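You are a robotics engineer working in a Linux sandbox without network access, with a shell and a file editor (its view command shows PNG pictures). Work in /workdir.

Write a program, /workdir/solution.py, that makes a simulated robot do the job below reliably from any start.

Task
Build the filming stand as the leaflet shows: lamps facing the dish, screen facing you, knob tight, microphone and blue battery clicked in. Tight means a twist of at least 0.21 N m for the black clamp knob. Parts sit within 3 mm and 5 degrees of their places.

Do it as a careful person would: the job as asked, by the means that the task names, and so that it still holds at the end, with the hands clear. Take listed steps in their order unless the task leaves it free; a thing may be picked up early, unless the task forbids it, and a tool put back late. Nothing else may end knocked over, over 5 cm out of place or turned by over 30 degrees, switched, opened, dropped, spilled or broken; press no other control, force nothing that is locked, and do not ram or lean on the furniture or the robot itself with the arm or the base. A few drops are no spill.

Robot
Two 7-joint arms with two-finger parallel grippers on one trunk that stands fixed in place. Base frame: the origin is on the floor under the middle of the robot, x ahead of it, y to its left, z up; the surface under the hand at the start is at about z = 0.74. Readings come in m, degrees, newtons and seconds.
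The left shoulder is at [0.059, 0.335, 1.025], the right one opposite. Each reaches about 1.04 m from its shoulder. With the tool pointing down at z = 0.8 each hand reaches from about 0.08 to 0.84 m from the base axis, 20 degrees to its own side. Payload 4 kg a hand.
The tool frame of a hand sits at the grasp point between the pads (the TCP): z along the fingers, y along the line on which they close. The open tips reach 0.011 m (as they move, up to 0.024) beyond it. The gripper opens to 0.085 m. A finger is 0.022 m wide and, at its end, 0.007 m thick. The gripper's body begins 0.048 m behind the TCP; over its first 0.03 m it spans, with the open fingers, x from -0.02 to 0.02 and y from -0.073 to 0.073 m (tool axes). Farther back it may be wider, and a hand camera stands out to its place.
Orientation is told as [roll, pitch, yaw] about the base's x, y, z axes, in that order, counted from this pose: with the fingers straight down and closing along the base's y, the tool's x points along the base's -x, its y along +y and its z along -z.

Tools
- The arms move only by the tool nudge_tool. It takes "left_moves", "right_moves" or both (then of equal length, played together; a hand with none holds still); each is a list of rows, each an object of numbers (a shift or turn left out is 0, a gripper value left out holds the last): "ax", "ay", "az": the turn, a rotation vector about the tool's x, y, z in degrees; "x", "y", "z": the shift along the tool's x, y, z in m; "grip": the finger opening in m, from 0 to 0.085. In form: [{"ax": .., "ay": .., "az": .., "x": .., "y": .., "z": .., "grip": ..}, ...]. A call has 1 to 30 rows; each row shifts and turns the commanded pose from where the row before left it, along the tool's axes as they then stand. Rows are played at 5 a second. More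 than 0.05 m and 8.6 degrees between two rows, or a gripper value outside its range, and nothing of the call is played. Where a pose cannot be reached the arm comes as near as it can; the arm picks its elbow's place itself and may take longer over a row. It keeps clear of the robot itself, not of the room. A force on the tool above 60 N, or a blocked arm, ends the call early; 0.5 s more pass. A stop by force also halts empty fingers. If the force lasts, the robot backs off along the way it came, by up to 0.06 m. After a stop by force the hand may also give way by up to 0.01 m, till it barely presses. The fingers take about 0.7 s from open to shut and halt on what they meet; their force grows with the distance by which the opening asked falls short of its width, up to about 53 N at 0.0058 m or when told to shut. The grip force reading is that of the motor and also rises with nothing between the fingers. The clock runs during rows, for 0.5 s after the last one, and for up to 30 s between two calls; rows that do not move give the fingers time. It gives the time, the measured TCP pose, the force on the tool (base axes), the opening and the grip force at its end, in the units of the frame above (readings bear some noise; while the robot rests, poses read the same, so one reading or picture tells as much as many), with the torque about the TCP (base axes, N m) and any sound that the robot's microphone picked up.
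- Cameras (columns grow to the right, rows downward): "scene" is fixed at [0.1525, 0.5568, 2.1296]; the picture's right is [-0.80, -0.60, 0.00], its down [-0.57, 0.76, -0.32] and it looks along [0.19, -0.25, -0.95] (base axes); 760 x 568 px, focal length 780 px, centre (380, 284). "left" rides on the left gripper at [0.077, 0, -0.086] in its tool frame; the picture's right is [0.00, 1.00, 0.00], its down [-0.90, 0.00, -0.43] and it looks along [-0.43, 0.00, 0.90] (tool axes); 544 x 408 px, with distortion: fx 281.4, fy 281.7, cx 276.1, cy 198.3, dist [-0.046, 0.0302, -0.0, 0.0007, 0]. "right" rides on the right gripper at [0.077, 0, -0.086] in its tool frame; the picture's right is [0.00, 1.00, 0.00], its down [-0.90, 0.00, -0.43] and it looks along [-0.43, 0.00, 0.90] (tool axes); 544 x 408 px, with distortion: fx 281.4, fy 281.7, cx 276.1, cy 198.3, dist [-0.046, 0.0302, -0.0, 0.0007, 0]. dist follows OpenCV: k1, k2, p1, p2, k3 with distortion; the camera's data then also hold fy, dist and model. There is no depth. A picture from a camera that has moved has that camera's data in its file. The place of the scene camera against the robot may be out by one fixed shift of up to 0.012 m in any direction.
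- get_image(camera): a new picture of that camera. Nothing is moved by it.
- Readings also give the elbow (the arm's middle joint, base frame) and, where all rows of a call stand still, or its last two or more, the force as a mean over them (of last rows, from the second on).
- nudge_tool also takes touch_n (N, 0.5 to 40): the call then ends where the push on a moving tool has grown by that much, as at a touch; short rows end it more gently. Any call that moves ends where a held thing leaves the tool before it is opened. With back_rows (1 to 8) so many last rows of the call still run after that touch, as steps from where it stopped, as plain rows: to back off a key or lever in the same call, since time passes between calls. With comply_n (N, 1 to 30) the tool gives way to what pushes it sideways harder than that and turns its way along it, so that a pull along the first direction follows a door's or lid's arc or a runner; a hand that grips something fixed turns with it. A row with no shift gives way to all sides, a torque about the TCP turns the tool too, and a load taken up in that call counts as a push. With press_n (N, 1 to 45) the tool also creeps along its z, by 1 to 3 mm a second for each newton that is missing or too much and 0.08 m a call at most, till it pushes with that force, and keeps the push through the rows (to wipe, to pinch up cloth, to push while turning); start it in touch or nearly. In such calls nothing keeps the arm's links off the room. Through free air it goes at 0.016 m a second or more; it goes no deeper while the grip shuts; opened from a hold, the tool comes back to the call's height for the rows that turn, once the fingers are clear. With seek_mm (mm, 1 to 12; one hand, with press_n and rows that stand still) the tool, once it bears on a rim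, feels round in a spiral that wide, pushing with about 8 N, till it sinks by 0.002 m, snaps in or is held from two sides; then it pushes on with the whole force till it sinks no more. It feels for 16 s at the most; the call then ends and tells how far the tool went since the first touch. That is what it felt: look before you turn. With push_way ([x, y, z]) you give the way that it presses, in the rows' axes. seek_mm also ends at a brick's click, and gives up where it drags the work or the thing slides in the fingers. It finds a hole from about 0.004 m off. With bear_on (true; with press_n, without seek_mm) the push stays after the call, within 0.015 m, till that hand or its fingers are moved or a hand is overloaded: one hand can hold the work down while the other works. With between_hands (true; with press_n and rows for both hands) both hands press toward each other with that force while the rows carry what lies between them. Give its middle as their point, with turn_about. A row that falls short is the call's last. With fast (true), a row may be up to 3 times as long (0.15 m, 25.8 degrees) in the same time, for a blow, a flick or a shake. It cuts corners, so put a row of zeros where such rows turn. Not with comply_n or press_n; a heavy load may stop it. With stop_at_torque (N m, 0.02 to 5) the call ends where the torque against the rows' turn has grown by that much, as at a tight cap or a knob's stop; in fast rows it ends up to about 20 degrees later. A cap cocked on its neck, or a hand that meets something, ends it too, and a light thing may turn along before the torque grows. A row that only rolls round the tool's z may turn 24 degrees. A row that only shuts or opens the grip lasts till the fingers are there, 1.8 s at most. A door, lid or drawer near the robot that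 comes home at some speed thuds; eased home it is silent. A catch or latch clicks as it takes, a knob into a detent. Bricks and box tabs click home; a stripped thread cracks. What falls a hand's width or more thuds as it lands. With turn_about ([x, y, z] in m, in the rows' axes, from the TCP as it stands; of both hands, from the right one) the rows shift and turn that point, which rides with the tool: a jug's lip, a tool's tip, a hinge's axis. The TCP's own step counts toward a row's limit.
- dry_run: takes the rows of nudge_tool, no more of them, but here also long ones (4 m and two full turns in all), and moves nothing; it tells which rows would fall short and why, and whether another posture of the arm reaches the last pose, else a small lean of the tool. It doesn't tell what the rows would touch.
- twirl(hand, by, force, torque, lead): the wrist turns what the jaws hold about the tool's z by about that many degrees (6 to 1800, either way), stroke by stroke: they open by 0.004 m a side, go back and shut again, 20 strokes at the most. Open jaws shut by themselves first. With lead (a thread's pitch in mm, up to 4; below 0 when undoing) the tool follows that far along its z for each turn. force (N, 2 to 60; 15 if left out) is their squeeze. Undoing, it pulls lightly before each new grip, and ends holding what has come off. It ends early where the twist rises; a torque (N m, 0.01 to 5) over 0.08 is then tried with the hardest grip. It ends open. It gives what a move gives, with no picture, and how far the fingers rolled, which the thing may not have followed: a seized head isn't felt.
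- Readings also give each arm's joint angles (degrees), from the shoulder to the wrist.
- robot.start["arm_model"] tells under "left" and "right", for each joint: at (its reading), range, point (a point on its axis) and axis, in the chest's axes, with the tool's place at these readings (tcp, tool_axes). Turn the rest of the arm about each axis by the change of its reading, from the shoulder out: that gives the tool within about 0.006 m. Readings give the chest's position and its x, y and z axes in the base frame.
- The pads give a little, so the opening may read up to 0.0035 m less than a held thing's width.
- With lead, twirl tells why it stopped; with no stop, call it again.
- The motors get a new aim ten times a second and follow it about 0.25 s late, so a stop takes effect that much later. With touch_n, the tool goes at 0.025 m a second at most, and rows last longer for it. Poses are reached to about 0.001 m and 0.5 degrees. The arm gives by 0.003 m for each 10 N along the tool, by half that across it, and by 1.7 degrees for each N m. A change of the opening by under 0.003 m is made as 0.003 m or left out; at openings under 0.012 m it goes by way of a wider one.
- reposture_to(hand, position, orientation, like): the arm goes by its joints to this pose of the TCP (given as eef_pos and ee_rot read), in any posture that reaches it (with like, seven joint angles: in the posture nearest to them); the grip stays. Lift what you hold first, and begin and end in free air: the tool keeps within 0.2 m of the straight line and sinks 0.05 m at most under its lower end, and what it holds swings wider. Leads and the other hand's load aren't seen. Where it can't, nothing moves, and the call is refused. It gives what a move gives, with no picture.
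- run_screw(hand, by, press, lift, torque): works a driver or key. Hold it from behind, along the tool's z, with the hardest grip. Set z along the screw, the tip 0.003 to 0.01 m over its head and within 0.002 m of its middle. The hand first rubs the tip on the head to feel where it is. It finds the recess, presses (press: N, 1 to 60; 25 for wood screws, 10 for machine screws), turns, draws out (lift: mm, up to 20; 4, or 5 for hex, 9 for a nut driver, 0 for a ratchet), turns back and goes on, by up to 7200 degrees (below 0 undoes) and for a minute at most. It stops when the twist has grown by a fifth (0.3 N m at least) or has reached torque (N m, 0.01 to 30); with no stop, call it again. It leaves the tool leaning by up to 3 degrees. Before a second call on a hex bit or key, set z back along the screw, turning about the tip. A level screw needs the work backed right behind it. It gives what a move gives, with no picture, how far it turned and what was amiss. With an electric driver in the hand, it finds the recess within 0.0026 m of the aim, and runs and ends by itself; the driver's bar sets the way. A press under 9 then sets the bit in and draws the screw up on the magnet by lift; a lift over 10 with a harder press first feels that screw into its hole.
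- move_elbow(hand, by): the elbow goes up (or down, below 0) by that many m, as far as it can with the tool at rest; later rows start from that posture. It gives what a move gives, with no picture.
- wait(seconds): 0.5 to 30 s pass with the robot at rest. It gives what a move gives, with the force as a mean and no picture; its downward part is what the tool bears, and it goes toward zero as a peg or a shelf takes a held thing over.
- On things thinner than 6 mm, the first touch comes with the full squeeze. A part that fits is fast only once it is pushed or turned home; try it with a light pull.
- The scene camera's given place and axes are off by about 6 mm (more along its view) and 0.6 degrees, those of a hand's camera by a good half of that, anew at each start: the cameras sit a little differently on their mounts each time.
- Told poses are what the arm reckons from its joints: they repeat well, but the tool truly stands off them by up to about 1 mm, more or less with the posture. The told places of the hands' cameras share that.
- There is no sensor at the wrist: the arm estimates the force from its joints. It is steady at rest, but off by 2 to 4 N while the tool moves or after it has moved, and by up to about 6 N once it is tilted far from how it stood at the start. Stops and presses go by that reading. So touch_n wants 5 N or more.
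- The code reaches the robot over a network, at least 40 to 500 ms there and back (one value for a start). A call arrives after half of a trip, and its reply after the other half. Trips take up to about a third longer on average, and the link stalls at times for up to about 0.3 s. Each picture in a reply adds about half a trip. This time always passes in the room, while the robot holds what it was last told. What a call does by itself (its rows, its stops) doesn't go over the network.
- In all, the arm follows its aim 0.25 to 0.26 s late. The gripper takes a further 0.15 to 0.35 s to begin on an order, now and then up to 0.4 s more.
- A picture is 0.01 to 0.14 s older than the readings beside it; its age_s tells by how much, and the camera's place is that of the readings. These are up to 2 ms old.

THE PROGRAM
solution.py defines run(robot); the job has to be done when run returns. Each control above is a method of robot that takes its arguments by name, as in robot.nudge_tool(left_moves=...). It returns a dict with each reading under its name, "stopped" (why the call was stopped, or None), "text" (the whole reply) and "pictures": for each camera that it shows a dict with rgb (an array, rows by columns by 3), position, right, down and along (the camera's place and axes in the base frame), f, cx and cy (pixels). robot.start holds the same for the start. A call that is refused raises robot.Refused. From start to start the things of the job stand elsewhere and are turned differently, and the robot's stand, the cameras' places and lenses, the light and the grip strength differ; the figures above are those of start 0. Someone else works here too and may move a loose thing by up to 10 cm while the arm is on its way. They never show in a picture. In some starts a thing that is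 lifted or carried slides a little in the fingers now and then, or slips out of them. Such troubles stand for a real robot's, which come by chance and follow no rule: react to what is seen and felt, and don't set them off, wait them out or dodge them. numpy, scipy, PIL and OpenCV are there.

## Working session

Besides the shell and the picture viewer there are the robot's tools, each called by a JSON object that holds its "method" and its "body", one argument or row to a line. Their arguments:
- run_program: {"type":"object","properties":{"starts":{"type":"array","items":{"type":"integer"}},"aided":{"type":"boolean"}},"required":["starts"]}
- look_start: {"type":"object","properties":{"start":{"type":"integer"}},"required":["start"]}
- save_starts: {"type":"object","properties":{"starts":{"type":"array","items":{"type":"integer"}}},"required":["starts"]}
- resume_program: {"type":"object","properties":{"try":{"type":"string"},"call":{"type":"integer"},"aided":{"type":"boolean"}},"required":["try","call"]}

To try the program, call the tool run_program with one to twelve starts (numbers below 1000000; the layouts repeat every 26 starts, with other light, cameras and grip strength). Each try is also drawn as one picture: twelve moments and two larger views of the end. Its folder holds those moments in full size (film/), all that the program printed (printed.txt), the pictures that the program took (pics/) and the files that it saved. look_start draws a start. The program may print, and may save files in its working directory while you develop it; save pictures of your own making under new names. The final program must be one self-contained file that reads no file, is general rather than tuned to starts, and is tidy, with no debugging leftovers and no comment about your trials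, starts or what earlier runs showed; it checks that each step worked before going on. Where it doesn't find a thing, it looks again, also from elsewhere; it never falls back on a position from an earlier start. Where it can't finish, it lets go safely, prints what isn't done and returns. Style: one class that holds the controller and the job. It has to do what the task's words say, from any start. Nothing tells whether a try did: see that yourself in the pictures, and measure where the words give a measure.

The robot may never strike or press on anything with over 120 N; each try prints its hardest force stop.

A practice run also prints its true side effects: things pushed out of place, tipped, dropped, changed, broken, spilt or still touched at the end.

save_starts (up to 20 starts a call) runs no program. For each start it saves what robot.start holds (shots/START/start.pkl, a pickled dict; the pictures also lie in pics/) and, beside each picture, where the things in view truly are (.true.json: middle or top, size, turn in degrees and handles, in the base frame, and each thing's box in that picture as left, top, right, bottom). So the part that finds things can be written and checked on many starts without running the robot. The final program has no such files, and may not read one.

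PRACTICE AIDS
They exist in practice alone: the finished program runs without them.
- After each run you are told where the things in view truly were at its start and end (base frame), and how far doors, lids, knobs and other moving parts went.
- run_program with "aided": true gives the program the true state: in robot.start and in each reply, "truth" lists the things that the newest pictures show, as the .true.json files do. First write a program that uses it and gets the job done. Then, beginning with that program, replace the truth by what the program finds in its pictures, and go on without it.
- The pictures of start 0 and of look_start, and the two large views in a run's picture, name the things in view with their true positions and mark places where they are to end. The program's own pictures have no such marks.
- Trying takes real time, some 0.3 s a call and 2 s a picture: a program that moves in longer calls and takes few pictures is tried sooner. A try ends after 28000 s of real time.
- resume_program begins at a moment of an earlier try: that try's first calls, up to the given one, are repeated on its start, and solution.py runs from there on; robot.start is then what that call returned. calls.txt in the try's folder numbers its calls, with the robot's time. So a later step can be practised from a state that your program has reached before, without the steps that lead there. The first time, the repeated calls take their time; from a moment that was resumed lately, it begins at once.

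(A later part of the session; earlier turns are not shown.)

```bash
cd /workdir && cat src/d_grasp.py src/b_parts.py
```

```text
# ---------------------------------------------------------------------------------------------
# Grasps: tool poses in a part's own frame, with the width across the jaws, how far to shut them and a cost.
# ---------------------------------------------------------------------------------------------

ANY_TOOL = Record(middle=np.zeros(3), radius=0.1, symmetries=np.eye(4)[None])  # to tell tool poses apart
STEP_BACK = at(z=-60)  # where a hand waits before it takes a part from the other
FOAM = 'windshield'  # gripped gently, as are the edges of thin parts
PLAY = 0.008  # the least by which the jaws are opened beyond a part's width


def gripping_faces(shape):
    """Opposite faces that the jaws can span: a frame with y across them, and the points where both are solid."""
    for t, half in zip(shape.handles.poses, shape.handles.halves):
        for a in np.nonzero(half < 0.0405)[0]:
            frame, size = t @ pose(np.roll(np.eye(3), a - 1, 0)), np.roll(half, 1 - a)
            counts = np.clip((size / 0.0008).astype(int), 3, 36)
            x, z = np.meshgrid(*[size[k] * ((np.arange(counts[k]) + 0.5) * 2 / counts[k] - 1) for k in (0, 2)])
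            points = np.stack([x.ravel(), 0 * x.ravel(), z.ravel()], 1)
            solid = np.all([boxes_hold(shape.solids, apply(frame, points + side * (size[1] - 0.5 * MM) * EY)) for side in (-1, 1)], 0)
            yield Record(frame=frame, width=2 * size[1], points=points[solid], area=4 * size[0] * size[2] / len(points),
                         band=0.010, least=2.8, beyond=0.003, edgewise=size[1] > 4.5 * size.min())
    if shape.folds == ROUND:
        radius, bottom, top = shape.drums[np.argmax(shape.drums[:, 0]), :3]
        points = grid_between((-2 * MM, 0, bottom + 0.5 * MM), (2 * MM, 0, top), (2 * MM, 1, MM)).reshape(-1, 3)
        for yaw in (0, 90):
            yield Record(frame=at(yaw=yaw), width=2 * radius, points=points, area=3.5 * MM ** 2,
                         band=0.009, least=4.4, beyond=0.009, edgewise=False)
        if top > 3 * radius:
            length, points = shape.corners[:, 2].max(), grid_between((-MM, 0, -MM), (MM, 0, MM), (MM, 1, MM)).reshape(-1, 3)
            yield Record(frame=pose(turn(EX, 90), length / 2 * EZ), width=length, points=points, area=6 * MM ** 2,
                         band=0.006, least=6, beyond=0.007, edgewise=True)


def face_grasps(face, middle):
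    """Rows of tool pose, cost and lever (from the pads' hold to the part's middle) for one pair of faces."""
    for pitch in range(0, 360, 15):
        r = turn(EY, pitch)
        across, along = face.points @ r[:, 0], face.points @ r[:, 2]
        step = max(0.005, np.ptp(across) / 10)
        count = int((np.ptp(across) / 2 + 0.0035) / step)
        for offset in (across.max() + across.min()) / 2 + step * np.arange(-count, count + 1):
            band = np.abs(across - offset) < face.band
            if not band.any():
                continue
            first, extent = along[band].min() - 0.7 * MM, np.ptp(along[band]) + 1.4 * MM
            for depth in np.array([face.least, 6, 8.3, 10.3, 13, 16, 20, 25, 31]) * MM:
                touched = band & (along < first + depth - MM)
                area = touched.sum() * face.area / MM ** 2
                if depth < extent + face.beyond and area > (20 if extent < 0.005 and face.edgewise else 45):
                    hold = face.points[touched].mean(0)
                    cost = 130 / area + 0.5 * ((hold @ r[:, 0] - offset) / 0.008) ** 2 + 3 * face.edgewise
                    for flip in (0, 180):
                        tool = face.frame @ pose(r @ turn(EZ, flip), r @ (offset, 0, first + depth - tip_reach(face.width)))
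                        yield tool, cost, (middle - apply(face.frame, hold)) @ tool[:3, :3]


@functools.cache
def grasps_of(kind):
    """Every way to hold a part in which the hand touches it with the pads alone."""
    shape, columns = SHAPES[kind], []
    for face in gripping_faces(shape):
        rows = list(face_grasps(face, shape.skin.mean(0))) if len(face.points) else []
        if rows:
            poses, costs, levers = map(np.array, zip(*rows))
            free = box_gaps(finger_boxes(face.width + 2 * MM), poses, shape.hull, MM) > 0
            free[free] = box_gaps(joined([link_boxes(face.width), WRIST]), poses[free], shape.hull, 0.006) > 0.005
            shut = face.width - 0.01 if kind == FOAM else face.width - 0.003 if face.edgewise else 0.0
            columns.append((poses[free], costs[free], levers[free], np.full(free.sum(), face.width), np.full(free.sum(), shut)))
    return Record(**dict(zip(('pose', 'cost', 'lever', 'width', 'shut'), map(np.concatenate, zip(*columns)))))


def chosen(grasps, which):
    """One grasp, or some, out of a set."""
    return Record(**{name: values[which] for name, values in vars(grasps).items()})


def crowding(widths, tools, ground, others):
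    """What it costs that the hand comes near to things at these tool poses; infinite where it would touch."""
    costs = np.full(len(tools), np.inf)
    for width in np.unique(widths):
        opening = min(width + PLAY, OPEN)
        fingers, body = joined([finger_boxes(width), finger_boxes(opening)]), joined([link_boxes(opening), WRIST])
        index = np.nonzero(widths == width)[0]
        index = index[box_gaps(fingers, tools[index], ground, 2 * MM) > 0.9 * MM]
        gaps = box_gaps(finger_boxes(opening), tools[index], others, 0.007)
        index, gaps = index[gaps > 1.5 * MM], gaps[gaps > 1.5 * MM]
        more = box_gaps(body, tools[index], joined([ground, others]), 0.014)
        costs[index] = np.where(more > 0.004, ((0.007 - gaps) / 0.004) ** 2 + ((0.014 - more) / 0.007) ** 2, np.inf)
    return costs


def is_screened(tools, points, others):
    """Whether something stands between the hand's camera, a little above each tool pose, and each point."""
    eyes, blocked = apply(tools, MOUNT[None, :3, 3])[:, 0] + 0.02 * EZ, np.zeros(len(tools), bool)
    for first in range(0, len(tools), 1000):
        part = slice(first, first + 1000)
        blocked[part] = boxes_hide(others, eyes[part], points[part] + 0.012 * EZ)
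    return blocked


def grasp_options(arms, shape, grasps, poses, ground, others, steepest, easy_tilt):
    """Tool poses for each grasp of a part at each pose, and for each hand what they cost."""
    tools = poses[None] @ grasps.pose[:, None]
    tilts = angle_between(tools[..., :3, 2], -EZ)
    levers = (tools[..., :2, :3] @ grasps.lever[:, None, :, None])[..., 0]
    shared = (tilts / easy_tilt) ** 2 + 0.5 * np.sum(levers ** 2, -1) / 0.04 ** 2
    costs, g_p = {}, np.nonzero(tilts < steepest)
    for hand, arm in arms.items():
        costs[hand] = np.full(tilts.shape, np.inf)
        beyond = np.maximum(-tools[..., 1, 3][g_p] * np.sign(arm.points[1, 1]) - 0.1, 0)
        costs[hand][g_p] = shared[g_p] + strain(arm, tools[g_p]) + (beyond / 0.1) ** 2
    g_p = np.nonzero(np.isfinite(np.min(list(costs.values()), 0)))
    near = crowding(grasps.width[g_p[0]], tools[g_p], ground, others)
    free = np.isfinite(near)
    near[free] += 1.5 * is_screened(tools[g_p][free], apply(poses, shape.middle[None])[g_p[1][free], 0], others)
    for hand in arms:
        costs[hand][g_p] += near
    return Record(tools=tools, costs=costs)


def best_opening(width, tool, others):
    """The opening that leaves the fingers the most room, both to the part and to its neighbours."""
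    openings = np.clip(width + np.array([0.022, 0.016, 0.012, PLAY]), 0.014, OPEN)
    room = [min(box_gaps(hand_boxes(opening), tool, others)[0] + MM, (opening - width) / 2) for opening in openings]
    return float(openings[np.argmax(room)])


def are_alike(tools, tool, degrees=10):
    """Whether tool poses are so near to one that they are not worth trying after it."""
    between = inverse(tool) @ tools
    return (angle_of(between) < degrees) & (np.linalg.norm(between[..., :3, 3], axis=-1) < 0.0012 * degrees)


def opposed(first, second):
    """For two lists of tool poses, whether the hands come from different sides."""
    return first[:, :3, 2] @ second[:, :3, 2].T < 0.3


def apart(first, second):
    """For two lists of tool poses on the base, whether the hands have different sockets and lean away from each other."""
    between = first[:, None, :3, 3] - second[:, :3, 3]
    wrists = between - 0.25 * (first[:, None, :3, 2] - second[:, :3, 2])
    return (np.linalg.norm(between, axis=-1) > 0.1) & (np.linalg.norm(wrists, axis=-1) > 0.17)


def balanced(first, second):
    """The same, but only where the line between the hands passes near the base's middle, so that they can lift it."""
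    a, b = first[:, None, :3, 3] * (1, 1, 0), second[:, :3, 3] * (1, 1, 0)
    return apart(first, second) & (np.linalg.norm(np.cross(a, unit(b - a)), axis=-1) < 0.04)


def grasp_pairs(grasps, first, second, suiting, room):
    """Pairs of grasps, from two lists of costs, that two hands can have on a part with room between them; cheapest first."""
    a, b = cheapest(first, 500), cheapest(second, 500)
    i, j = np.nonzero(suiting(grasps.pose[a], grasps.pose[b]))
    order = np.argsort(first[a[i]] + second[b[j]])[:40000]
    a, b = a[i[order]], b[j[order]]
    between, gaps = inverse(grasps.pose[a]) @ grasps.pose[b], np.zeros(len(a))
    for widths in np.unique(np.c_[grasps.width[a], grasps.width[b]], axis=0):
        index = np.nonzero((grasps.width[a] == widths[0]) & (grasps.width[b] == widths[1]))[0]
        one, two = [joined([finger_boxes(width), finger_boxes(min(width + 0.014, OPEN))]) for width in widths]
        index = index[box_gaps(some(two, [0, 1, 4, 5]), between[index], some(one, [0, 1, 4, 5]), 0.005) > 0.004][:1500]
        one, two = [hand_boxes(min(width + 0.014, OPEN)) for width in widths]
        gaps[index] = box_gaps(two, between[index], one, room + 0.008)
    costs = np.where(gaps > room, first[a] + second[b] + ((room + 0.008 - gaps) / 0.006) ** 2, np.inf)
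    while np.isfinite(costs).any():
        k = np.argmin(costs)
        yield costs[k], a[k], b[k]
        alike = [are_alike(grasps.pose[side], grasps.pose[side[k]]) for side in (a, b)]
        costs[alike[0] & alike[1]] = np.inf


def loaded_hand(shape, grasp):
    return joined([hand_boxes(grasp.width), placed(shape.hull, inverse(grasp.pose))])


def cleared(body, tool, obstacles, least=0.03):
    """The lowest pose straight above a tool pose at which the body is well clear of the obstacles."""
    tools = shifted(tool, (least + np.arange(0, 0.2, 0.005))[:, None] * EZ)
    return tools[np.argmax(np.minimum(box_gaps(body, tools, obstacles), 0.0145))]


def meeting_poses(arms, grasps, shape, obstacles):
    """Poses of a part, low over the table, at which each hand comes to its grasp from its own side; the best first."""
    r = Rotation.random(1500, 0).as_matrix()
    points = grid_between((0.44, -0.12, 0.9), (0.56, 0.2, 1.11), (0.06, 0.1, 0.07)).reshape(-1, 1, 3)
    poses = pose(r, points - r @ shape.middle).reshape(-1, 4, 4)
    costs = 6 * (poses[:, 2, 3] - TABLE)
    for hand, arm in arms.items():
        tools = poses @ grasps[hand].pose
        costs += strain(arm, tools) + (angle_between(tools[:, :3, 2], (0.4, -np.sign(arm.points[1, 1]), -0.8)) / 30) ** 2
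    poses = poses[cheapest(costs, 600)]
    for grasp in grasps.values():
        body = joined([loaded_hand(shape, grasp), placed(hand_boxes(OPEN), STEP_BACK)])
        poses = poses[box_gaps(body, poses @ grasp.pose, obstacles, 0.04) > 0.035]
    return best_distinct(Record(middle=shape.middle, radius=0.1, symmetries=np.eye(4)[None]), poses, -np.arange(len(poses)), 0.07, 6)


def base_way(start, target, swing_by, lift, body, fixed, loose):
    """The poses of the way with the most room on which the base, raised by `lift`, turns and gets to a point."""
    yaw, (x, y) = heading(start[:3, 0]), start[:2, 3]
    count = int(abs(swing_by) / 7.5) + 1
    yaws = [yaw] * int(np.linalg.norm(target - (x, y)) / 0.015 + 1) + [yaw + swing_by * (k + 1) / count for k in range(count)]
    ahead = round((target[0] - x) / 0.01) * 0.01
    low, high = (x + min(ahead, 0) - 0.04, y - 0.054, TABLE), (x + max(ahead, 0) + 0.04, y + 0.054, TABLE)
    places = grid_between(low, high, (0.01, 0.006, 1)).reshape(-1, 3)
    steps = (np.linalg.norm(places[:, None] - places, axis=-1) / 0.02) ** 2
    away = np.sum((places[:, :2] - target) ** 2, 1) / 0.04 ** 2
    totals, trail = np.where(np.linalg.norm(places[:, :2] - (x, y), axis=1) < MM, 0, np.inf), []

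    @functools.cache
    def stage(yaw, height):
        frames = pose(turn(EZ, yaw), places + height * EZ)
        hard, soft = box_gaps(body, frames, fixed, 0.014), box_gaps(body, frames, loose, 0.012)
        return frames, 60 * (hard < 2 * MM) + ((0.014 - hard) / 0.008) ** 2 + np.minimum((0.012 - soft) / 0.006, 2.5) ** 2

    for yaw in yaws + yaws[-1:] * 2:
        frames, costs = stage(yaw, lift)
        trail.append((frames, np.argmin(totals + steps, 1)))
        totals = np.min(totals + steps, 1) + costs + 0.1 * away
    totals += 10 * away + 3 * stage(yaw, 0)[1]
    k = np.argmin(totals)
    way = [stage(yaw, 0)[0][k]]
    for frames, before in reversed(trail):
        way.append(frames[k])
        k = before[k]
    return np.array([start, shifted(start, lift * EZ), *way[::-1]])


# ---------------------------------------------------------------------------------------------
# The kit.  Each shape stands on its origin as it does in the finished stand, its front toward -y.
# ---------------------------------------------------------------------------------------------

def board(paint, width, depth, top, sockets, lathes=()):
    """A plate with sockets given as (x, y, inner width, inner depth, wall, height)."""
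    walls = [block(w + 2 * wall, d + 2 * wall, top, height, x, y) for x, y, w, d, wall, height in sockets]
    holes = [block(w, d, top, height + 1, x, y) for x, y, w, d, _, height in sockets]
    return make_shape(paint, [block(width, depth, 0, top)] + walls, holes, lathes, step=4, floor=top)


def brick(paint, width, depth, height):
    return make_shape(paint, [block(width, depth, 0, height)], step=2 if height < 50 else 3,
                      folds=4 if width == depth else 2, reversible=True)


def easel(width, height):
    """A printed sheet of any colours, with the room that its stand takes up behind it."""
    shape = make_shape('white', [block(width, 4, 0, height)], step=5)
    shape.tones = np.ones_like(shape.tones)
    shape.solids = shape.hull = box_set([as_box(block(width + 4, 100, -2, height, 0, 47.9))])
    return shape


ROUND = 24


SHAPES = {
    'base': board('slate', 244, 200, 13.8, [
        (0, 70, 20.5, 20.5, 4.85, 65), (0, 26, 111.2, 5, 3.8, 29), (-78, 72, 61.2, 9.9, 3.8, 35),
        (78, 72, 57.1, 20.9, 3.8, 35), (-100, -30, 15, 15, 4.75, 40), (100, -30, 15, 15, 4.75, 40)],
        [lathe([(26, 15), (26, 19), (22.45, 19), (22.45, 15)], y=-30)]),
    'grey tray': board('grey', 317.7, 317.7, 10, [
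        (-105, 115, 22, 22, 4.8, 35), (-20, 115, 16.2, 16.2, 4.8, 30), (40, 115, 16.2, 16.2, 4.8, 30),
        (115, 115, 58, 22.2, 4.8, 22), (-75, 35, 112, 6, 4.8, 21), (80, 35, 62.2, 11.4, 4.8, 25)]),
    'beige tray': board('beige', 317.7, 317.7, 10, [
        (-100, 110, 50, 6, 4.8, 25), (-10, 110, 50, 6, 4.8, 25), (90, 110, 8, 8, 4.8, 25), (-100, 30, 32, 14, 4.8, 20),
        (-10, 30, 32, 14, 4.8, 20), (90, 30, 26, 12, 4.8, 20), (90, -40, 27, 27, 4.8, 20)]),
    'leaflet': easel(421, 297),
    'card': brick('white', 110, 4, 80),
    'dish': make_shape('green', lathes=[lathe([(0, 0), (21, 0), (28, 5), (31, 12), (33, 26), (30, 26), (28, 13), (20, 5), (0, 4)],
                                              cores=[(22, 0, 5), (30, 5, 12), (33, 12, 26)])], step=3, folds=ROUND),
    'monitor': make_shape('navy', [block(60, 9, 0, 115)], step=3, patches=[
        patch((0, -4.5, 68.6), (18, 0, 0), (0, 0, 18), 'lime', True), patch((0, -4.5, 20), (5.3, 0, 0), (0, 0, 5.3), 'red', True)]),
    'power bank': brick('white', 56, 20, 85),
    'stalk': brick('steel', 14, 14, 90),
    'head': make_shape('graphite', [block(56, 36, 0, 50)],
                       [block(49.1, 5.1, 4.5, 51, 0, -12.65), block(41, 8, 7, 51, 0, -15), block(31.1, 13, 28, 51, 0, 5),
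                        block(15, 15, -1, 20, 0, 3)], patches=[patch((0, -10.1, 28), (22, 0, 0), (0, 0, 20), 'cream')], step=2),
    'diffuser': brick('white', 48, 4, 62),
    'yellow battery': brick('yellow', 30, 12, 40),
    'column': make_shape('steel', [block(20, 20, 0, 170)], lathes=[lathe([(4, 170), (4, 186), (0, 186)], cores=[(4, 170, 186)])], step=3, folds=4),
    'boom': make_shape('red', [block(34, 77, 0, 32, 0, 54.5), block(21.7, 58.7, 16.5, 31.3, 0, -13.35), block(66, 49.6, 0, 31, 0, -67.5)],
                       [block(57.7, 41.8, 16, 33, 0, -67.5), block(29.4, 29.4, -1, 33, 0, -67.5), block(9.8, 9.8, -1, 33, 0, 32.5),
                        block(20.6, 20.6, -1, 24, 0, 32.5), block(6.9, 6.9, 16, 33, 0, 80.3)]),
    'knob': make_shape('charcoal', lathes=[lathe([(0, 0), (9, 0), (9, 6), (15.3, 6), (15.3, 20), (4.25, 20), (4.25, 17)],
                                              cores=[(9, 0, 6), (15.3, 6, 20)])], step=2, folds=ROUND),
    'microphone': make_shape('black', lathes=[lathe(
        [(0, 0), (1.8, 0), (3, 2.8), (3, 14), (8.9, 14), (8.9, 40), (9, 56), (6.9, 59), (0, 60)],
        ['steel'] * 3 + ['black'] * 2 + ['steel'] * 3, cores=[(3, 0, 14), (9, 14, 59)])], step=2, folds=ROUND),
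    'camera': make_shape('black', [block(56, 40, 12, 47)], [block(24.8, 11, 28, 48)], [lathe([(0, 0), (12, 0), (12, 12)], cores=[(12, 0, 12)])],
                         [patch((s * 20, s * 12, 47.3), (3.4, 0, 0), (0, 3.4, 0), 'red', True) for s in (-1, 1)], step=2, folds=2),
    'windshield': make_shape('orange', lathes=[lathe(
        [(9.5, 12), (9.5, 0), (16, 0), (16, 24.5), (15, 28.6), (12.2, 32.3), (8, 35), (3.3, 36.3), (0, 36.5)],
        cores=[(16, 0, 26), (12.5, 26, 32), (7, 32, 35.5)])], step=2, folds=ROUND),
    'blue battery': brick('blue', 24, 10, 34),
}
SHAPES['base'].handles = some(SHAPES['base'].handles, [1, 5, 6])  # it is moved by its square sockets
```

```bash
cd /workdir && cat src/d_arm.py && grep -n "PAINTS" -A28 src/a_geometry.py | sed -n 1,70p
```

```text
# ---------------------------------------------------------------------------------------------
# The hand's shape and the arm's kinematics.
# ---------------------------------------------------------------------------------------------

OPEN = 0.085
DOWN = np.diag([-1.0, 1.0, -1.0])
MOUNT = pose(np.stack([EY, turn(EY, -25.5) @ -EX, turn(EY, -25.5) @ EZ], 1), (0.077, 0, -0.086))


def tip_reach(opening):
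    """How far the fingertips stand beyond the TCP at an opening."""
    return 0.011 - 0.044 + np.sqrt(0.0575 ** 2 - (np.asarray(opening) / 2 - 0.0055) ** 2)


def bar(start, end, width, thickness):
    """A box between two points of the tool's y-z plane (millimetres)."""
    start, end = np.array([0, *start]) * MM, np.array([0, *end]) * MM
    return pose(swing(EZ, unit(end - start)), (start + end) / 2), np.array([width * MM, thickness * MM, np.linalg.norm(end - start)]) / 2


def finger_boxes(opening):
    """The two finger ends in the tool frame."""
    gap, tip = opening / MM / 2, tip_reach(opening) / MM
    pads = [block(22, 7, tip - 37.5, tip, 0, side * (gap + 3.5)) for side in (-1, 1)]
    backs = [block(17, 7, tip - 40, tip - 6, 0, side * (gap + 10)) for side in (-1, 1)]
    return box_set([as_box(b) for b in pads + backs])


def link_boxes(opening):
    """The fingers' links and the palm in the tool frame."""
    gap, tip = opening / MM / 2, tip_reach(opening) / MM
    crank = [np.interp(gap, (0, 20, 42.5), values) for values in ((58, 64, 66), (-66, -80, -96))]
    boxes = [as_box(block(38, 44, -70, -48)), as_box(block(38, 88, -100, -66))]
    for side in np.array([(-1, 1), (1, 1)]):
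        boxes += [bar(side * (gap + 8, tip - 41), side * (13, -84), 38, 13),
                  bar(side * (gap + 6, tip - 42), side * (gap + 33, tip - 51), 28, 14),
                  bar(side * (gap + 28, tip - 48), side * crank, 22, 14)]
    return box_set(boxes)


WRIST = box_set([as_box(block(76, 76, -160, -97)), as_box(block(88, 88, -355, -160)), as_box(block(22, 34, -124, -81, -44)),
                 as_box(block(36, 96, -180, -143, 50)), as_box(block(36, 10, -128, -102, 54)),
                 (MOUNT @ at(z=-14), np.array([14, 14, 14]) * MM)])


def hand_boxes(opening):
    return joined([finger_boxes(opening), link_boxes(opening), WRIST])


def make_arm(model, chest):
    """The joints of an arm in the base frame, from the robot's own description of it."""
    return Record(zero=np.array(model['at']), limits=np.array(model['range']).T,
                  points=apply(chest, model['point']), axes=unit(model['axis']) @ chest[:3, :3].T,
                  tool=chest @ pose(Rotation.from_matrix(np.transpose(model['tool_axes'])).as_matrix(), model['tcp']))


def forward(arm, joints):
    """Tool poses, joint points and joint axes for an (n, 7) array of joint angles."""
    steps = turn(arm.axes, joints - arm.zero)
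    r, p = np.eye(3), np.zeros((len(joints), 3))
    points, axes = [], []
    for k in range(7):
        points.append(r @ arm.points[k] + p)
        r = r @ steps[:, k]
        axes.append(r @ arm.axes[k])
        p = points[-1] - r @ arm.points[k]
    return pose(r, p) @ arm.tool, np.stack(points, 1), np.stack(axes, 1)


def joint_step(arm, joints, wanted):
    """The smallest change of the joints toward a tool pose, and what was amiss before it."""
    (now,), (points,), (axes,) = forward(arm, joints[None])
    error = np.r_[wanted[:3, 3] - now[:3, 3], rotation_vector(wanted[:3, :3] @ now[:3, :3].T)]
    jacobian = np.hstack([np.cross(axes, now[:3, 3] - points), axes]).T
    step = jacobian.T @ np.linalg.solve(jacobian @ jacobian.T + 1e-4 * np.eye(6), error)
    return joints + np.degrees(step), np.abs(error).max()


def followed(arm, joints, poses):
    """The joint angles that the arm would take along the poses, or None if it would fall short."""
    track = [joints]
    low = np.minimum(arm.limits[0] + (5, 5, 5, 14, 5, 3, 5), joints - 0.5)
    high = np.maximum(arm.limits[1] - (5, 5, 5, 3, 5, 3, 5), joints + 0.5)
    for t in poses:
        for _ in range(4):
            joints, amiss = joint_step(arm, joints, t)
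            if amiss < 0.004:
                break
        if amiss > 0.004 or (joints < low).any() or (joints > high).any() or np.abs(joints - track[-1]).max() > 45:
            return None
        track.append(joints)
    return np.array(track[1:])


def limb_frames(arm, joints):
    """Frames in the middle of the upper arm and the forearm, with z along them."""
    points = forward(arm, joints)[1]
    start, end = points[:, [1, 3]].reshape(-1, 3), points[:, [3, 5]].reshape(-1, 3)
    along = unit(end - start)
    across = unit(np.cross(along, (0.01, 0.02, 1)))
    return pose(np.stack([across, np.cross(along, across), along], -1), (start + end) / 2).reshape(-1, 2, 4, 4)


LIMBS = [box_set([as_box(block(100, 100, -length / 2, length / 2))]) for length in (500, 400)]


def arm_boxes(arm, joints, tool, opening):
    return joined([placed(hand_boxes(opening), tool), *map(placed, LIMBS, limb_frames(arm, joints[None])[0])])


def strain(arm, tools):
    """How awkward tool poses are for an arm with its elbow up: about 0 if easy, infinite if out of reach."""
    shoulder = arm.points[1]
    upper, fore, hand = np.linalg.norm(np.diff([*arm.points[[1, 3, 5]], arm.tool[:3, 3]], axis=0), axis=1)
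    offset = tools[..., :3, 3] - hand * tools[..., :3, 2] - shoulder
    reach, way = np.linalg.norm(offset, axis=-1), unit(offset)
    along = (upper ** 2 - fore ** 2 + reach ** 2) / (2 * reach)
    elbow = along[..., None] * way + np.sqrt(np.maximum(upper ** 2 - along ** 2, 0))[..., None] * unit(EZ - way * way[..., 2:])
    bend = angle_between(offset - elbow, tools[..., :3, 2])
    cost = (np.maximum(reach - 0.66, 0) / 0.04) ** 2 + (np.maximum(0.36 - reach, 0) / 0.06) ** 2
    lean = np.degrees(np.arcsin(np.clip(np.sum(unit(offset * (1, 1, 0)) * elbow, -1) / upper, -1, 1)))
    forearm = ((offset - elbow)[..., None, :] @ tools[..., :3, :2])[..., 0, :]
    roll = np.abs(np.degrees(np.arctan2(forearm[..., 1], forearm[..., 0])))
    cost += (np.maximum(bend - 95, 0) / 12) ** 2 + (np.maximum(32 - bend, 0) / 12) ** 2
    cost += (np.maximum(15 - lean, 0) / 6) ** 2 + (np.maximum(roll - 152, 0) / 14) ** 2
    feasible = (reach < 0.72) & (reach > 0.27) & (bend < 112) & (lean > 0) & (offset[..., 0] > 0)
    return np.where(feasible, cost, np.inf)


def elbow_swivel(arm, joints):
    """By how many degrees the elbow is swung away from its highest place."""
    shoulder, elbow, wrist = forward(arm, joints[None])[1][0, [1, 3, 5]]
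    return angle_between(np.cross(wrist - shoulder, elbow - shoulder), np.cross(wrist - shoulder, EZ))


def straight_way(start, end, step=0.045, turn_step=8.2, long_way=False):
    """Tool poses on the straight way to `end`: z swings the short way round while the tool rolls about it."""
    tilt = swing(start[:3, 2], end[:3, 2])
    roll = heading(((tilt @ start[:3, :3]).T @ end[:3, :3])[:, 0])
    roll -= 360 * np.sign(roll) * long_way
    shift = end[:3, 3] - start[:3, 3]
    count = int(np.ceil(max(np.linalg.norm(shift) / step, np.hypot(angle_of(tilt), roll) / turn_step, 1e-6)))
    shares = np.arange(1, count + 1) / count
    tilts = Rotation.from_rotvec(shares[:, None] * rotation_vector(tilt)).as_matrix()
    return pose(tilts @ start[:3, :3] @ turn(EZ, shares * roll), start[:3, 3] + shares[:, None] * shift)


def rows_along(start, poses):
    """The rows for nudge_tool that take the tool through the poses."""
    steps = inverse(np.concatenate([start[None], poses[:-1]])) @ poses
    values = np.hstack([steps[:, :3, 3], np.degrees(rotation_vector(steps[:, :3, :3]))])
    return [dict(zip(('x', 'y', 'z', 'ax', 'ay', 'az'), map(float, row))) for row in values]


LIFTS = sorted(itertools.product((0, 0.03, 0.07, 0.12, 0.17, 0.23), repeat=2), key=lambda pair: sum(pair) + 0.3 * max(pair))
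SLANTS = [(0, 0), (0.3, 0), (0.6, 0), (1, 0), (0.5, -55), (0.5, 55)]  # of a lift: its share toward the shoulder, and how far that is swung


def plan_route(arm, joints, start, goal, body, obstacles, margin=0.02):
    """A way up, across and down for the hand's boxes: its corners and the joint angles at its end, or None."""
    def clear(poses, least):
        return box_gaps(body, poses, obstacles).min() >= least

    @functools.cache
    def corner(end, lift):
        foot = (start, goal)[end]
        inward = unit((arm.points[1] - foot[:3, 3]) * (1, 1, 0))
        shares, swings = np.transpose(SLANTS if lift else SLANTS[:1])
        tops = shifted(foot, lift * (EZ + shares[:, None] * (turn(EZ, swings) @ inward)))
        costs = (strain(arm, tops) if lift else 0) + 3 * shares + np.abs(swings) / 50
        costs[box_gaps(body, tops, obstacles) < margin] = np.inf
        least = min(box_gaps(body, foot, obstacles)[0] - 2 * MM, 6 * MM)
        return next((top for top in tops[cheapest(costs)] if clear(straight_way(foot, top, 0.02), least)), None)

    for long_way in (False, True):
        misses = 0
        for rise, fall in LIFTS:
            up, over = corner(0, rise), corner(1, fall)
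            if up is None or over is None or not clear(straight_way(up, over, 0.025, 8, long_way), margin - 3 * MM):
                continue
            legs = [(start, up, False), (up, over, long_way), (over, goal, False)]
            poses = np.concatenate([straight_way(a, b, 0.05, 15, far) for a, b, far in legs])
            track = followed(arm, joints, poses)
            if track is not None:
                limbs = limb_frames(arm, track)
                if all(box_gaps(LIMBS[k], limbs[:, k], obstacles).min() > 2 * margin - 0.03 for k in (0, 1)):
                    return Record(legs=legs, joints=track[-1])
            misses += 1
            if misses == 2:
                break
    return None


def tool_rotation(yaw, pitch=0, roll=0):
    return turn(EZ, yaw) @ turn(EY, pitch) @ turn(EX, roll) @ DOWN


SIGHT = turn(EY, -12) @ EZ
STANCES = tool_rotation(*np.array(list(itertools.product(range(0, 360, 15), range(-55, 40, 15), (-25, -12, 0, 12, 25)))).T)


def viewpoints(target, distance):
    """Tool poses from which the hand's camera sees a point well clear of the fingers."""
    return pose(STANCES, target - STANCES @ (distance * SIGHT + MOUNT[:3, 3]))
106:PAINTS = {  # ranges of hue, saturation and value
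107-    'black': (ANY_HUE, (0, 0.16), (0, 76)), 'charcoal': (ANY_HUE, (0, 0.12), (0, 98)),
108-    'slate': (ANY_HUE, (0, 0.08), (50, 112)),
109-    'graphite': (ANY_HUE, (0, 0.11), (62, 135)), 'grey': (ANY_HUE, (0, 0.07), (118, 195)),
110-    'steel': (ANY_HUE, (0, 0.14), (105, 235)), 'white': (ANY_HUE, (0, 0.16), (165, 256)),
111-    'beige': ((31, 46), (0.17, 0.3), (150, 240)), 'cream': ((32, 56), (0.14, 0.5), (110, 256)),
112-    'red': ((-10, 8), (0.5, 1), (50, 256)), 'orange': ((13, 26), (0.6, 1), (90, 256)),
113-    'yellow': ((43, 58), (0.5, 1), (110, 256)), 'lime': ((70, 100), (0.3, 1), (90, 256)),
114-    'green': ((85, 160), (0.13, 0.55), (60, 230)), 'blue': ((205, 230), (0.38, 1), (85, 256)),
115-    'wood': ((20, 34), (0.3, 0.55), (70, 220)), 'navy': ((198, 240), (0.12, 0.8), (40, 180)),
116-}
117-
118-
119-def paint_table(hues, saturations, values):
120-    """For every tone, how well it goes with a paint (0 to 1)."""
121-    def inside(x, ends, soft):
122-        return np.exp(-0.5 * (np.maximum(np.abs(x - np.mean(ends)) - np.ptp(ends) / 2, 0) / soft) ** 2)
123-
124-    hue, saturation, value = (np.indices((64, 32, 32)).reshape(3, -1) + 0.5) * [[360 / 64], [1 / 32], [8]]
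125-    hue = np.mean(hues) + wrapped(hue - np.mean(hues))
126-    return inside(hue, hues, 4) * inside(saturation, saturations, 0.035) * inside(value, values, np.where(value > values[1], 0.15, 0.09) * value + 2)
127-
128-
129:PAINT_TABLES = np.array([paint_table(*ranges) for ranges in PAINTS.values()], np.float32)
130-
131-
132-def block(width, depth, bottom, top, x=0, y=0):
133-    return np.array([[x - width / 2, y - depth / 2, bottom], [x + width / 2, y + depth / 2, top]], float)
134-
135-
136-def filled_cells(blocks, pockets):
137-    """Cuts space at every face and tells which cells are solid."""
138-    every = np.array(list(blocks) + list(pockets))
139-    cuts = [np.unique(every[:, :, a].round(6)) for a in range(3)]
140-    middles = np.stack(np.meshgrid(*[(c[1:] + c[:-1]) / 2 for c in cuts], indexing='ij'), -1)
141-    solid = np.zeros(middles.shape[:3], bool)
142-    for boxes, value in ((blocks, True), (pockets, False)):
143-        for low, high in boxes:
144-            solid[((middles > low) & (middles < high)).all(-1)] = value
145-    return cuts, solid
146-
147-
148-def cell_edges(cuts, solid):
149-    """Straight edges as (start, end, normal, other normal, kind)."""
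150-    edges = []
151-    for a in range(3):
152-        b, c = (a + 1) % 3, (a + 2) % 3
153-        s = np.pad(solid, 1).transpose(b, c, a).astype(int)
154-        code = s[:-1, :-1] + 2 * s[1:, :-1] + 4 * s[:-1, 1:] + 8 * s[1:, 1:]
155-        for quadrant, kind in itertools.product(range(4), (RIDGE, GROOVE)):
156-            change = np.diff((code == (1 << quadrant if kind == RIDGE else 15 - (1 << quadrant))).astype(int))
157-            side = -1 if kind == RIDGE else 1
--
313:    paints = np.concatenate([[list(PAINTS).index(s[2])] * len(s[0]) for s in skin])
314-    tones = PAINT_TABLES[np.unique(paints)].max(0).reshape(-1, 32)
315-    shaded = np.maximum(tones, tones[:, np.minimum(np.arange(32) * 1.25, 31).astype(int)]).ravel()
316-    return Record(
317-        tones=shaded, symmetries=pose(turns, middle - turns @ middle), folds=folds, reversible=reversible, floor=floor * MM,
318-        paint=paint, lines=np.stack([start, end], 1) * MM, line=line, share=share,
319-        points=(start[line] + share[:, None] * (end - start)[line]) * MM, tangents=unit(end - start)[line],
320-        normals=np.stack([normal, other])[:, line], kinds=kind[line], lengths=(lengths / counts)[line] * MM,
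321-        lit=lit_sides((start + end) / 2, normal, other, kind, blocks, floor + 1 if floor else np.inf)[line],
322-        skin=np.vstack([s[0] for s in skin]) * MM,
323-        skin_normals=np.vstack([np.broadcast_to(s[1], s[0].shape) for s in skin]),
324-        skin_paints=paints,
325-        handles=box_set([as_box(b) for b in blocks]), solids=box_set([as_box(b) for b in solids]),
326-        drums=np.array(drums).reshape(-1, 5) * MM,
327-        hull=box_set([as_box(b) for b in blocks] + [b for d in drums for b in drum_boxes(*d)]),
328-        corners=np.unique(corners.round(6), axis=0), middle=middle,
329-        radius=np.linalg.norm(corners - middle, axis=1).max())
```

```bash
cd /workdir && cat tmp/ed.py && cat harness.py | head -150 && cat tmp/heldstat.py && cat tmp/pb.py
```

```text
import re
def sub(f,a,b,n=1):
    p='/workdir/src/'+f if '/' not in f else f; s=open(p).read()
    assert s.count(a)>=1,('missing',a[:80])
    assert n==0 or s.count(a)==n,('count',s.count(a),a[:80])
    open(p,'w').write(s.replace(a,b))
def redef(f,name,text):
    """replace a function/method by name (text includes its def line)"""
    p='/workdir/src/'+f; s=open(p).read()
    m=re.search(r'^( *)(@[^\n]*\n *)?def '+name+r'\(',s,re.M); assert m,name
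    ind=len(m.group(1)); rest=s[m.end():]
    e=re.search(r'\n+(?= {0,%d}[^ \n)])'%ind,rest)
    end=m.end()+(e.start() if e else len(rest.rstrip('\n')))
    if not text: 
        open(p,'w').write(s[:m.start()].rstrip('\n')+s[end:]); return
    open(p,'w').write(s[:m.start()]+text.strip('\n')+s[end:])


# ===== development harness (never part of the final file) =====
import os, pickle, time, traceback, io, json, warnings
warnings.filterwarnings('ignore')
np.set_printoptions(precision=2, suppress=True, linewidth=200)
_LOG = open('log.txt', 'w', buffering=1); _DEPTH = [0]; _B = [None]; _T0 = time.time(); _print = print; _TROUBLES = []
os.makedirs('ov', exist_ok=True)
def _log(*a): _print(' ' * _DEPTH[0] + ' '.join(str(x) for x in a), file=_LOG)
def print(*a):
    _log('!!', *a); _TROUBLES.append(' '.join(map(str, a)))
def _show(t): return 'None' if t is None else f"{np.round(t[:3,3]*1000,1)}{np.round(Rotation.from_matrix(t[:3,:3]).as_euler('xyz',degrees=True),1)}"
def _diff(a, b):
    d = inverse(a) @ b; return f"{np.round(d[:3,3]*1000,1)}{np.round(np.degrees(rotation_vector(d[:3,:3])),1)}"
def _kind(shape): return next((k for k, v in SHAPES.items() if v is shape), '?')
class _Pickler(pickle.Pickler):
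    def persistent_id(self, o): return _kind(o) if isinstance(o, Record) and hasattr(o, 'skin_paints') else None
class _Unpickler(pickle.Unpickler):
    def persistent_load(self, k): return SHAPES[k]
class _Logged:
    def __init__(s, robot, n): s.r, s.start, s.Refused, s.n, s.truth, s.clock = robot, robot.start, robot.Refused, n, None, 0
    def __getattr__(s, name):
        def call(**k):
            s.n += 1
            try: R = getattr(s.r, name)(**k)
            except s.r.Refused as e:
                _log(f'#{s.n} {name} REFUSED', e); raise
            if name == 'get_image':
                s.truth = R.get('truth'); return R
            h = k.get('hand') or ('left' if 'left_moves' in k else 'right'); rows = k.get(h + '_moves', [])
            opts = {a: (np.round(b, 2).tolist() if isinstance(b, list) else b) for a, b in k.items() if not a.endswith('_moves') and a != 'hand' and b is not False}
            extra = '|'.join(l for l in R['text'].split('\n') if not l.startswith(('left_', 'right_', 'chest', 'clock', 'stopped', 'stops so', 'left joints', 'right joints')))
            s.clock = R['clock']
            _log(f"#{s.n} t={R['clock']:.0f} {name[:5]} {h[0]} n={len(rows)} {opts or ''} p={np.round(np.array(R[h+'_eef_pos'])*1000,1)} r={np.round(R[h+'_ee_rot'])} F={np.array(R[h+'_wrist_force'])} w={R[h+'_width']*1000:.1f} g={R[h+'_grasp_force']:.0f} q={np.round(R[h+'_joint angles']).astype(int)}",
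                 ('STOP ' + R['stopped'][:150]) if R['stopped'] else '', extra[:200])
            return R
        return call
def _brief(x):
    if isinstance(x, Record):
        if hasattr(x, 'name'): return x.name
        if hasattr(x, 'kind'): return x.kind + '@' + _show(x.pose)
        if hasattr(x, 'second'): return f'plan(cost={x.cost:.1f} {x.hand} {_brief(x.grasp)} second={_brief(x.second)})'
        if hasattr(x, 'shut') and x.pose.ndim == 2: return f'grasp({_show(x.pose)} w={x.width*1000:.0f} c={x.cost:.1f})'
        if hasattr(x, 'evidence'): return f"found({_show(x.pose)} due={x.due:.0f} e={x.edges:.2f} c={x.colours:.2f} lead={getattr(x,'lead',9):.2f})"
        return '.'
    if isinstance(x, np.ndarray): return _show(x) if x.shape == (4, 4) else str(x.round(3)) if x.size < 8 else f'[{len(x)}]'
    if isinstance(x, (list, tuple)): return '(' + ' '.join(map(_brief, x)) + ')' if len(x) < 4 else f'[{len(x)}]'
    return f'{x:.4f}' if isinstance(x, float) else str(x)[:30]
def _traced(name):
    f = getattr(StandBuilder, name)
    def g(self, *a, **k):
        _log(f'> {name}', *map(_brief, a)); _DEPTH[0] += 1; t = time.process_time()
        try: out = f(self, *a, **k)
        finally: _DEPTH[0] -= 1
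        if out is not None or time.process_time() - t > 3: _log(f'< {name} cpu={time.process_time()-t:.1f}', _brief(out))
        return out
    setattr(StandBuilder, name, g)
for _n in ('find_everything find_furniture find_parts find_in look_closer find_again find_base_again plan_transfer plan_passing reach_round carry_base look_across find_placed check_stand pass_over put_down set_aside '
           'free_hand place_base plan_base insert press_in tighten push_home see_seated unwind inspect').split():
    if hasattr(StandBuilder, _n): _traced(_n)
def _tile(view, shape, t, others, size=300):
    px = project(view, apply(t, shape.corners))[0].clip(0, view.size); c = (px.min(0) + px.max(0)) / 2
    r = min(max((px.max(0) - px.min(0)).max() / 2 * 1.3, 40), 272); z = size / (2 * r); off = c - r
    img = cv2.warpAffine(view.image, np.array([[z, 0, (-off[0] + 0.5) * z - 0.5], [0, z, (-off[1] + 0.5) * z - 0.5]]), (size, size), flags=cv2.INTER_CUBIC).clip(0, 255).astype(np.uint8)
    idx, w = visible_edges(view, shape, t, others); P = apply(t, shape.points[idx]); T = shape.tangents[idx] @ t[:3, :3].T * shape.lengths[idx][:, None] * 0.2
    for p, q in zip(*[(project(view, P + s * T)[0] - off + 0.5) * z - 0.5 for s in (-1, 1)]): cv2.line(img, tuple((p * 16).astype(int)), tuple((q * 16).astype(int)), (0, 255, 0), 1, cv2.LINE_AA, 4)
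    return np.ascontiguousarray(img[::-1, ::-1])
_COUNT = [0]
def _note(tag, shape, t0, found, views, known, **more):
    _COUNT[0] += 1; n = _B[0].robot.n; name = f'ov/{n:04d}_{_COUNT[0]:03d}_{tag}_{_kind(shape).replace(" ","")}'
    _log(f'~ {name[3:]} d={_diff(t0, found.pose)} due={found.due:.0f} e={found.edges:.2f} c={found.colours:.2f}')
    img = np.hstack([_tile(v, shape, found.pose, known) for v in views[:3]]); cv2.putText(img, name[3:], (2, 12), 0, 0.42, (255, 255, 0)); cv2.imwrite(name + '.jpg', img[..., ::-1], [1, 92])
    with open(name + '.pkl', 'wb') as f: _Pickler(f).dump(dict(shape=shape, t=t0, pose=found.pose, views=[v.call for v in views], known=known, **more))
_refitted = refitted
def refitted(shape, t, views, known, *a, **k):
    found = _refitted(shape, t, views, known, *a, **k)
    import sys; _note(sys._getframe(1).f_code.co_name, shape, t, found, views, known, args=a, kw=k); return found
_seated_fit = StandBuilder.seated_fit
def _seated_fit2(self, part, step, views):
    found = _seated_fit(self, part, step, views)
    if views: _note('seated', part.shape, self.seat_of(step), found, views, self.known(part))
    return found
StandBuilder.seated_fit = _seated_fit2
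_view_of = StandBuilder.view_of
def _view_of2(self, hand, picture):
    v = _view_of(self, hand, picture); v.call = f'{self.robot.n:04d}_{hand}'
    with open(f'ov/v{v.call}.pkl', 'wb') as f: pickle.dump(dict(picture=picture, hand=hand, tool=v.tool, blinds=v.blinds, correction=self.corrections[hand], truth=self.robot.truth), f)
    return v
StandBuilder.view_of = _view_of2
_persist = StandBuilder.persist
def _persist2(self, name, *a, **k):
    state = {k: v for k, v in vars(self).items() if k != 'robot'}; state['readings'] = {k: v for k, v in self.readings.items() if k != 'pictures'}
    with open(f'ck_{name.replace(" ", "_")}.pkl', 'wb') as f: _Pickler(f).dump((self.robot.n, state))
    _log(f'===== {name} after call {self.robot.n} t={self.robot.clock:.0f} real={time.time()-_T0:.0f}')
    if name == _STOP: raise KeyboardInterrupt
    out = _persist(self, name, *a, **k)
    return out
StandBuilder.persist = _persist2
def run(robot):
    logged = _Logged(robot, 0)
    if _RESUME: logged.start = pickle.load(open('/workdir/shots/0/start.pkl', 'rb'))
    b = _B[0] = StandBuilder(logged)
    if _RESUME:
        b.robot.n, state = _Unpickler(open(_RESUME, 'rb')).load(); vars(b).update(state); StandBuilder.find_everything = lambda self: None; StandBuilder.place_base = (lambda self: None) if 'ck_base' not in _RESUME else StandBuilder.place_base
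    try: b.run()
    except KeyboardInterrupt: pass
    except Exception: _log(traceback.format_exc()); _TROUBLES.append(traceback.format_exc()[-600:])
    with open('ck_end.pkl', 'wb') as f: _Pickler(f).dump((b.robot.n, {k: v for k, v in vars(b).items() if k not in ('robot', 'readings')}))
    _print('\n'.join(t[:600 if 'Traceback' in t or 'File' in t else 110] for t in _TROUBLES[:5] + _TROUBLES[5:][-2:]))
    _print(f'troubles={len(_TROUBLES)} calls={b.robot.n} t={b.robot.clock:.0f} real={time.time()-_T0:.0f} cpu={time.process_time():.0f}')
from dev import *
from multiprocessing import Pool
def one(f):
    r=f.split('/')[1];k=os.path.basename(f)[:8];c=case(r,k);belief,size,freedom,about=c.args
    near = judged(c.shape, fitted(c.shape, c.t, c.views, c.known, belief, 3, about=about), c.views, c.known)
    far = narrowed(c.shape, scattered(c.shape, c.t[None], 600, size, freedom), c.views, 0.5 * size, freedom, 1)[0]
    far = judged(c.shape, fitted(c.shape, far, c.views, c.known, belief, about=about), c.views, c.known)
    was = judged(c.shape,c.pose,c.views,c.known)
    d=lambda x:pose_distances(c.shape,x.pose[None],c.t)[0]*1000
    return r,k,f.split('_')[-1][:-4],len(c.views),[(d(x),x.due,x.edges,x.colours,x.evidence,diff(c.t,x.pose)) for x in (near,far,was)]
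if __name__=='__main__':
    fs=sorted(f for p in sys.argv[1:] for f in glob.glob(f'runs/{p}*/ov/*see_held*.pkl'))
    R=Pool(2).map(one,fs);pickle.dump(R,open('tmp/held.pkl','wb'));print(len(R))
from dev import *
r='023_start107';st=state(r);V=views(r,0,70,st.corrections)[:28];sh=SHAPES['power bank'];known=items(st)
t=at(802,561,740,-31);spot=apply(t,sh.middle);near=best_views(V,spot,8)
print(len(near),brief(judged(sh,fitted(sh,t,near,known),near,known)));print(brief(fit_at(sh,spot,near,known)))
low,high=[0.43,-0.6,TABLE+0.007],[0.96,0.72,TABLE+0.007+0.088]
print([s.round(3) for s in itertools.islice(colour_spots(sh,V,known,low,high),12)])
print([s.round(3) for s in itertools.islice(swept_spots(sh,V,known,low,high),12)])
save([tile(v,[(sh,t)],size=250,zoom=0.5) for v in near],4)
```

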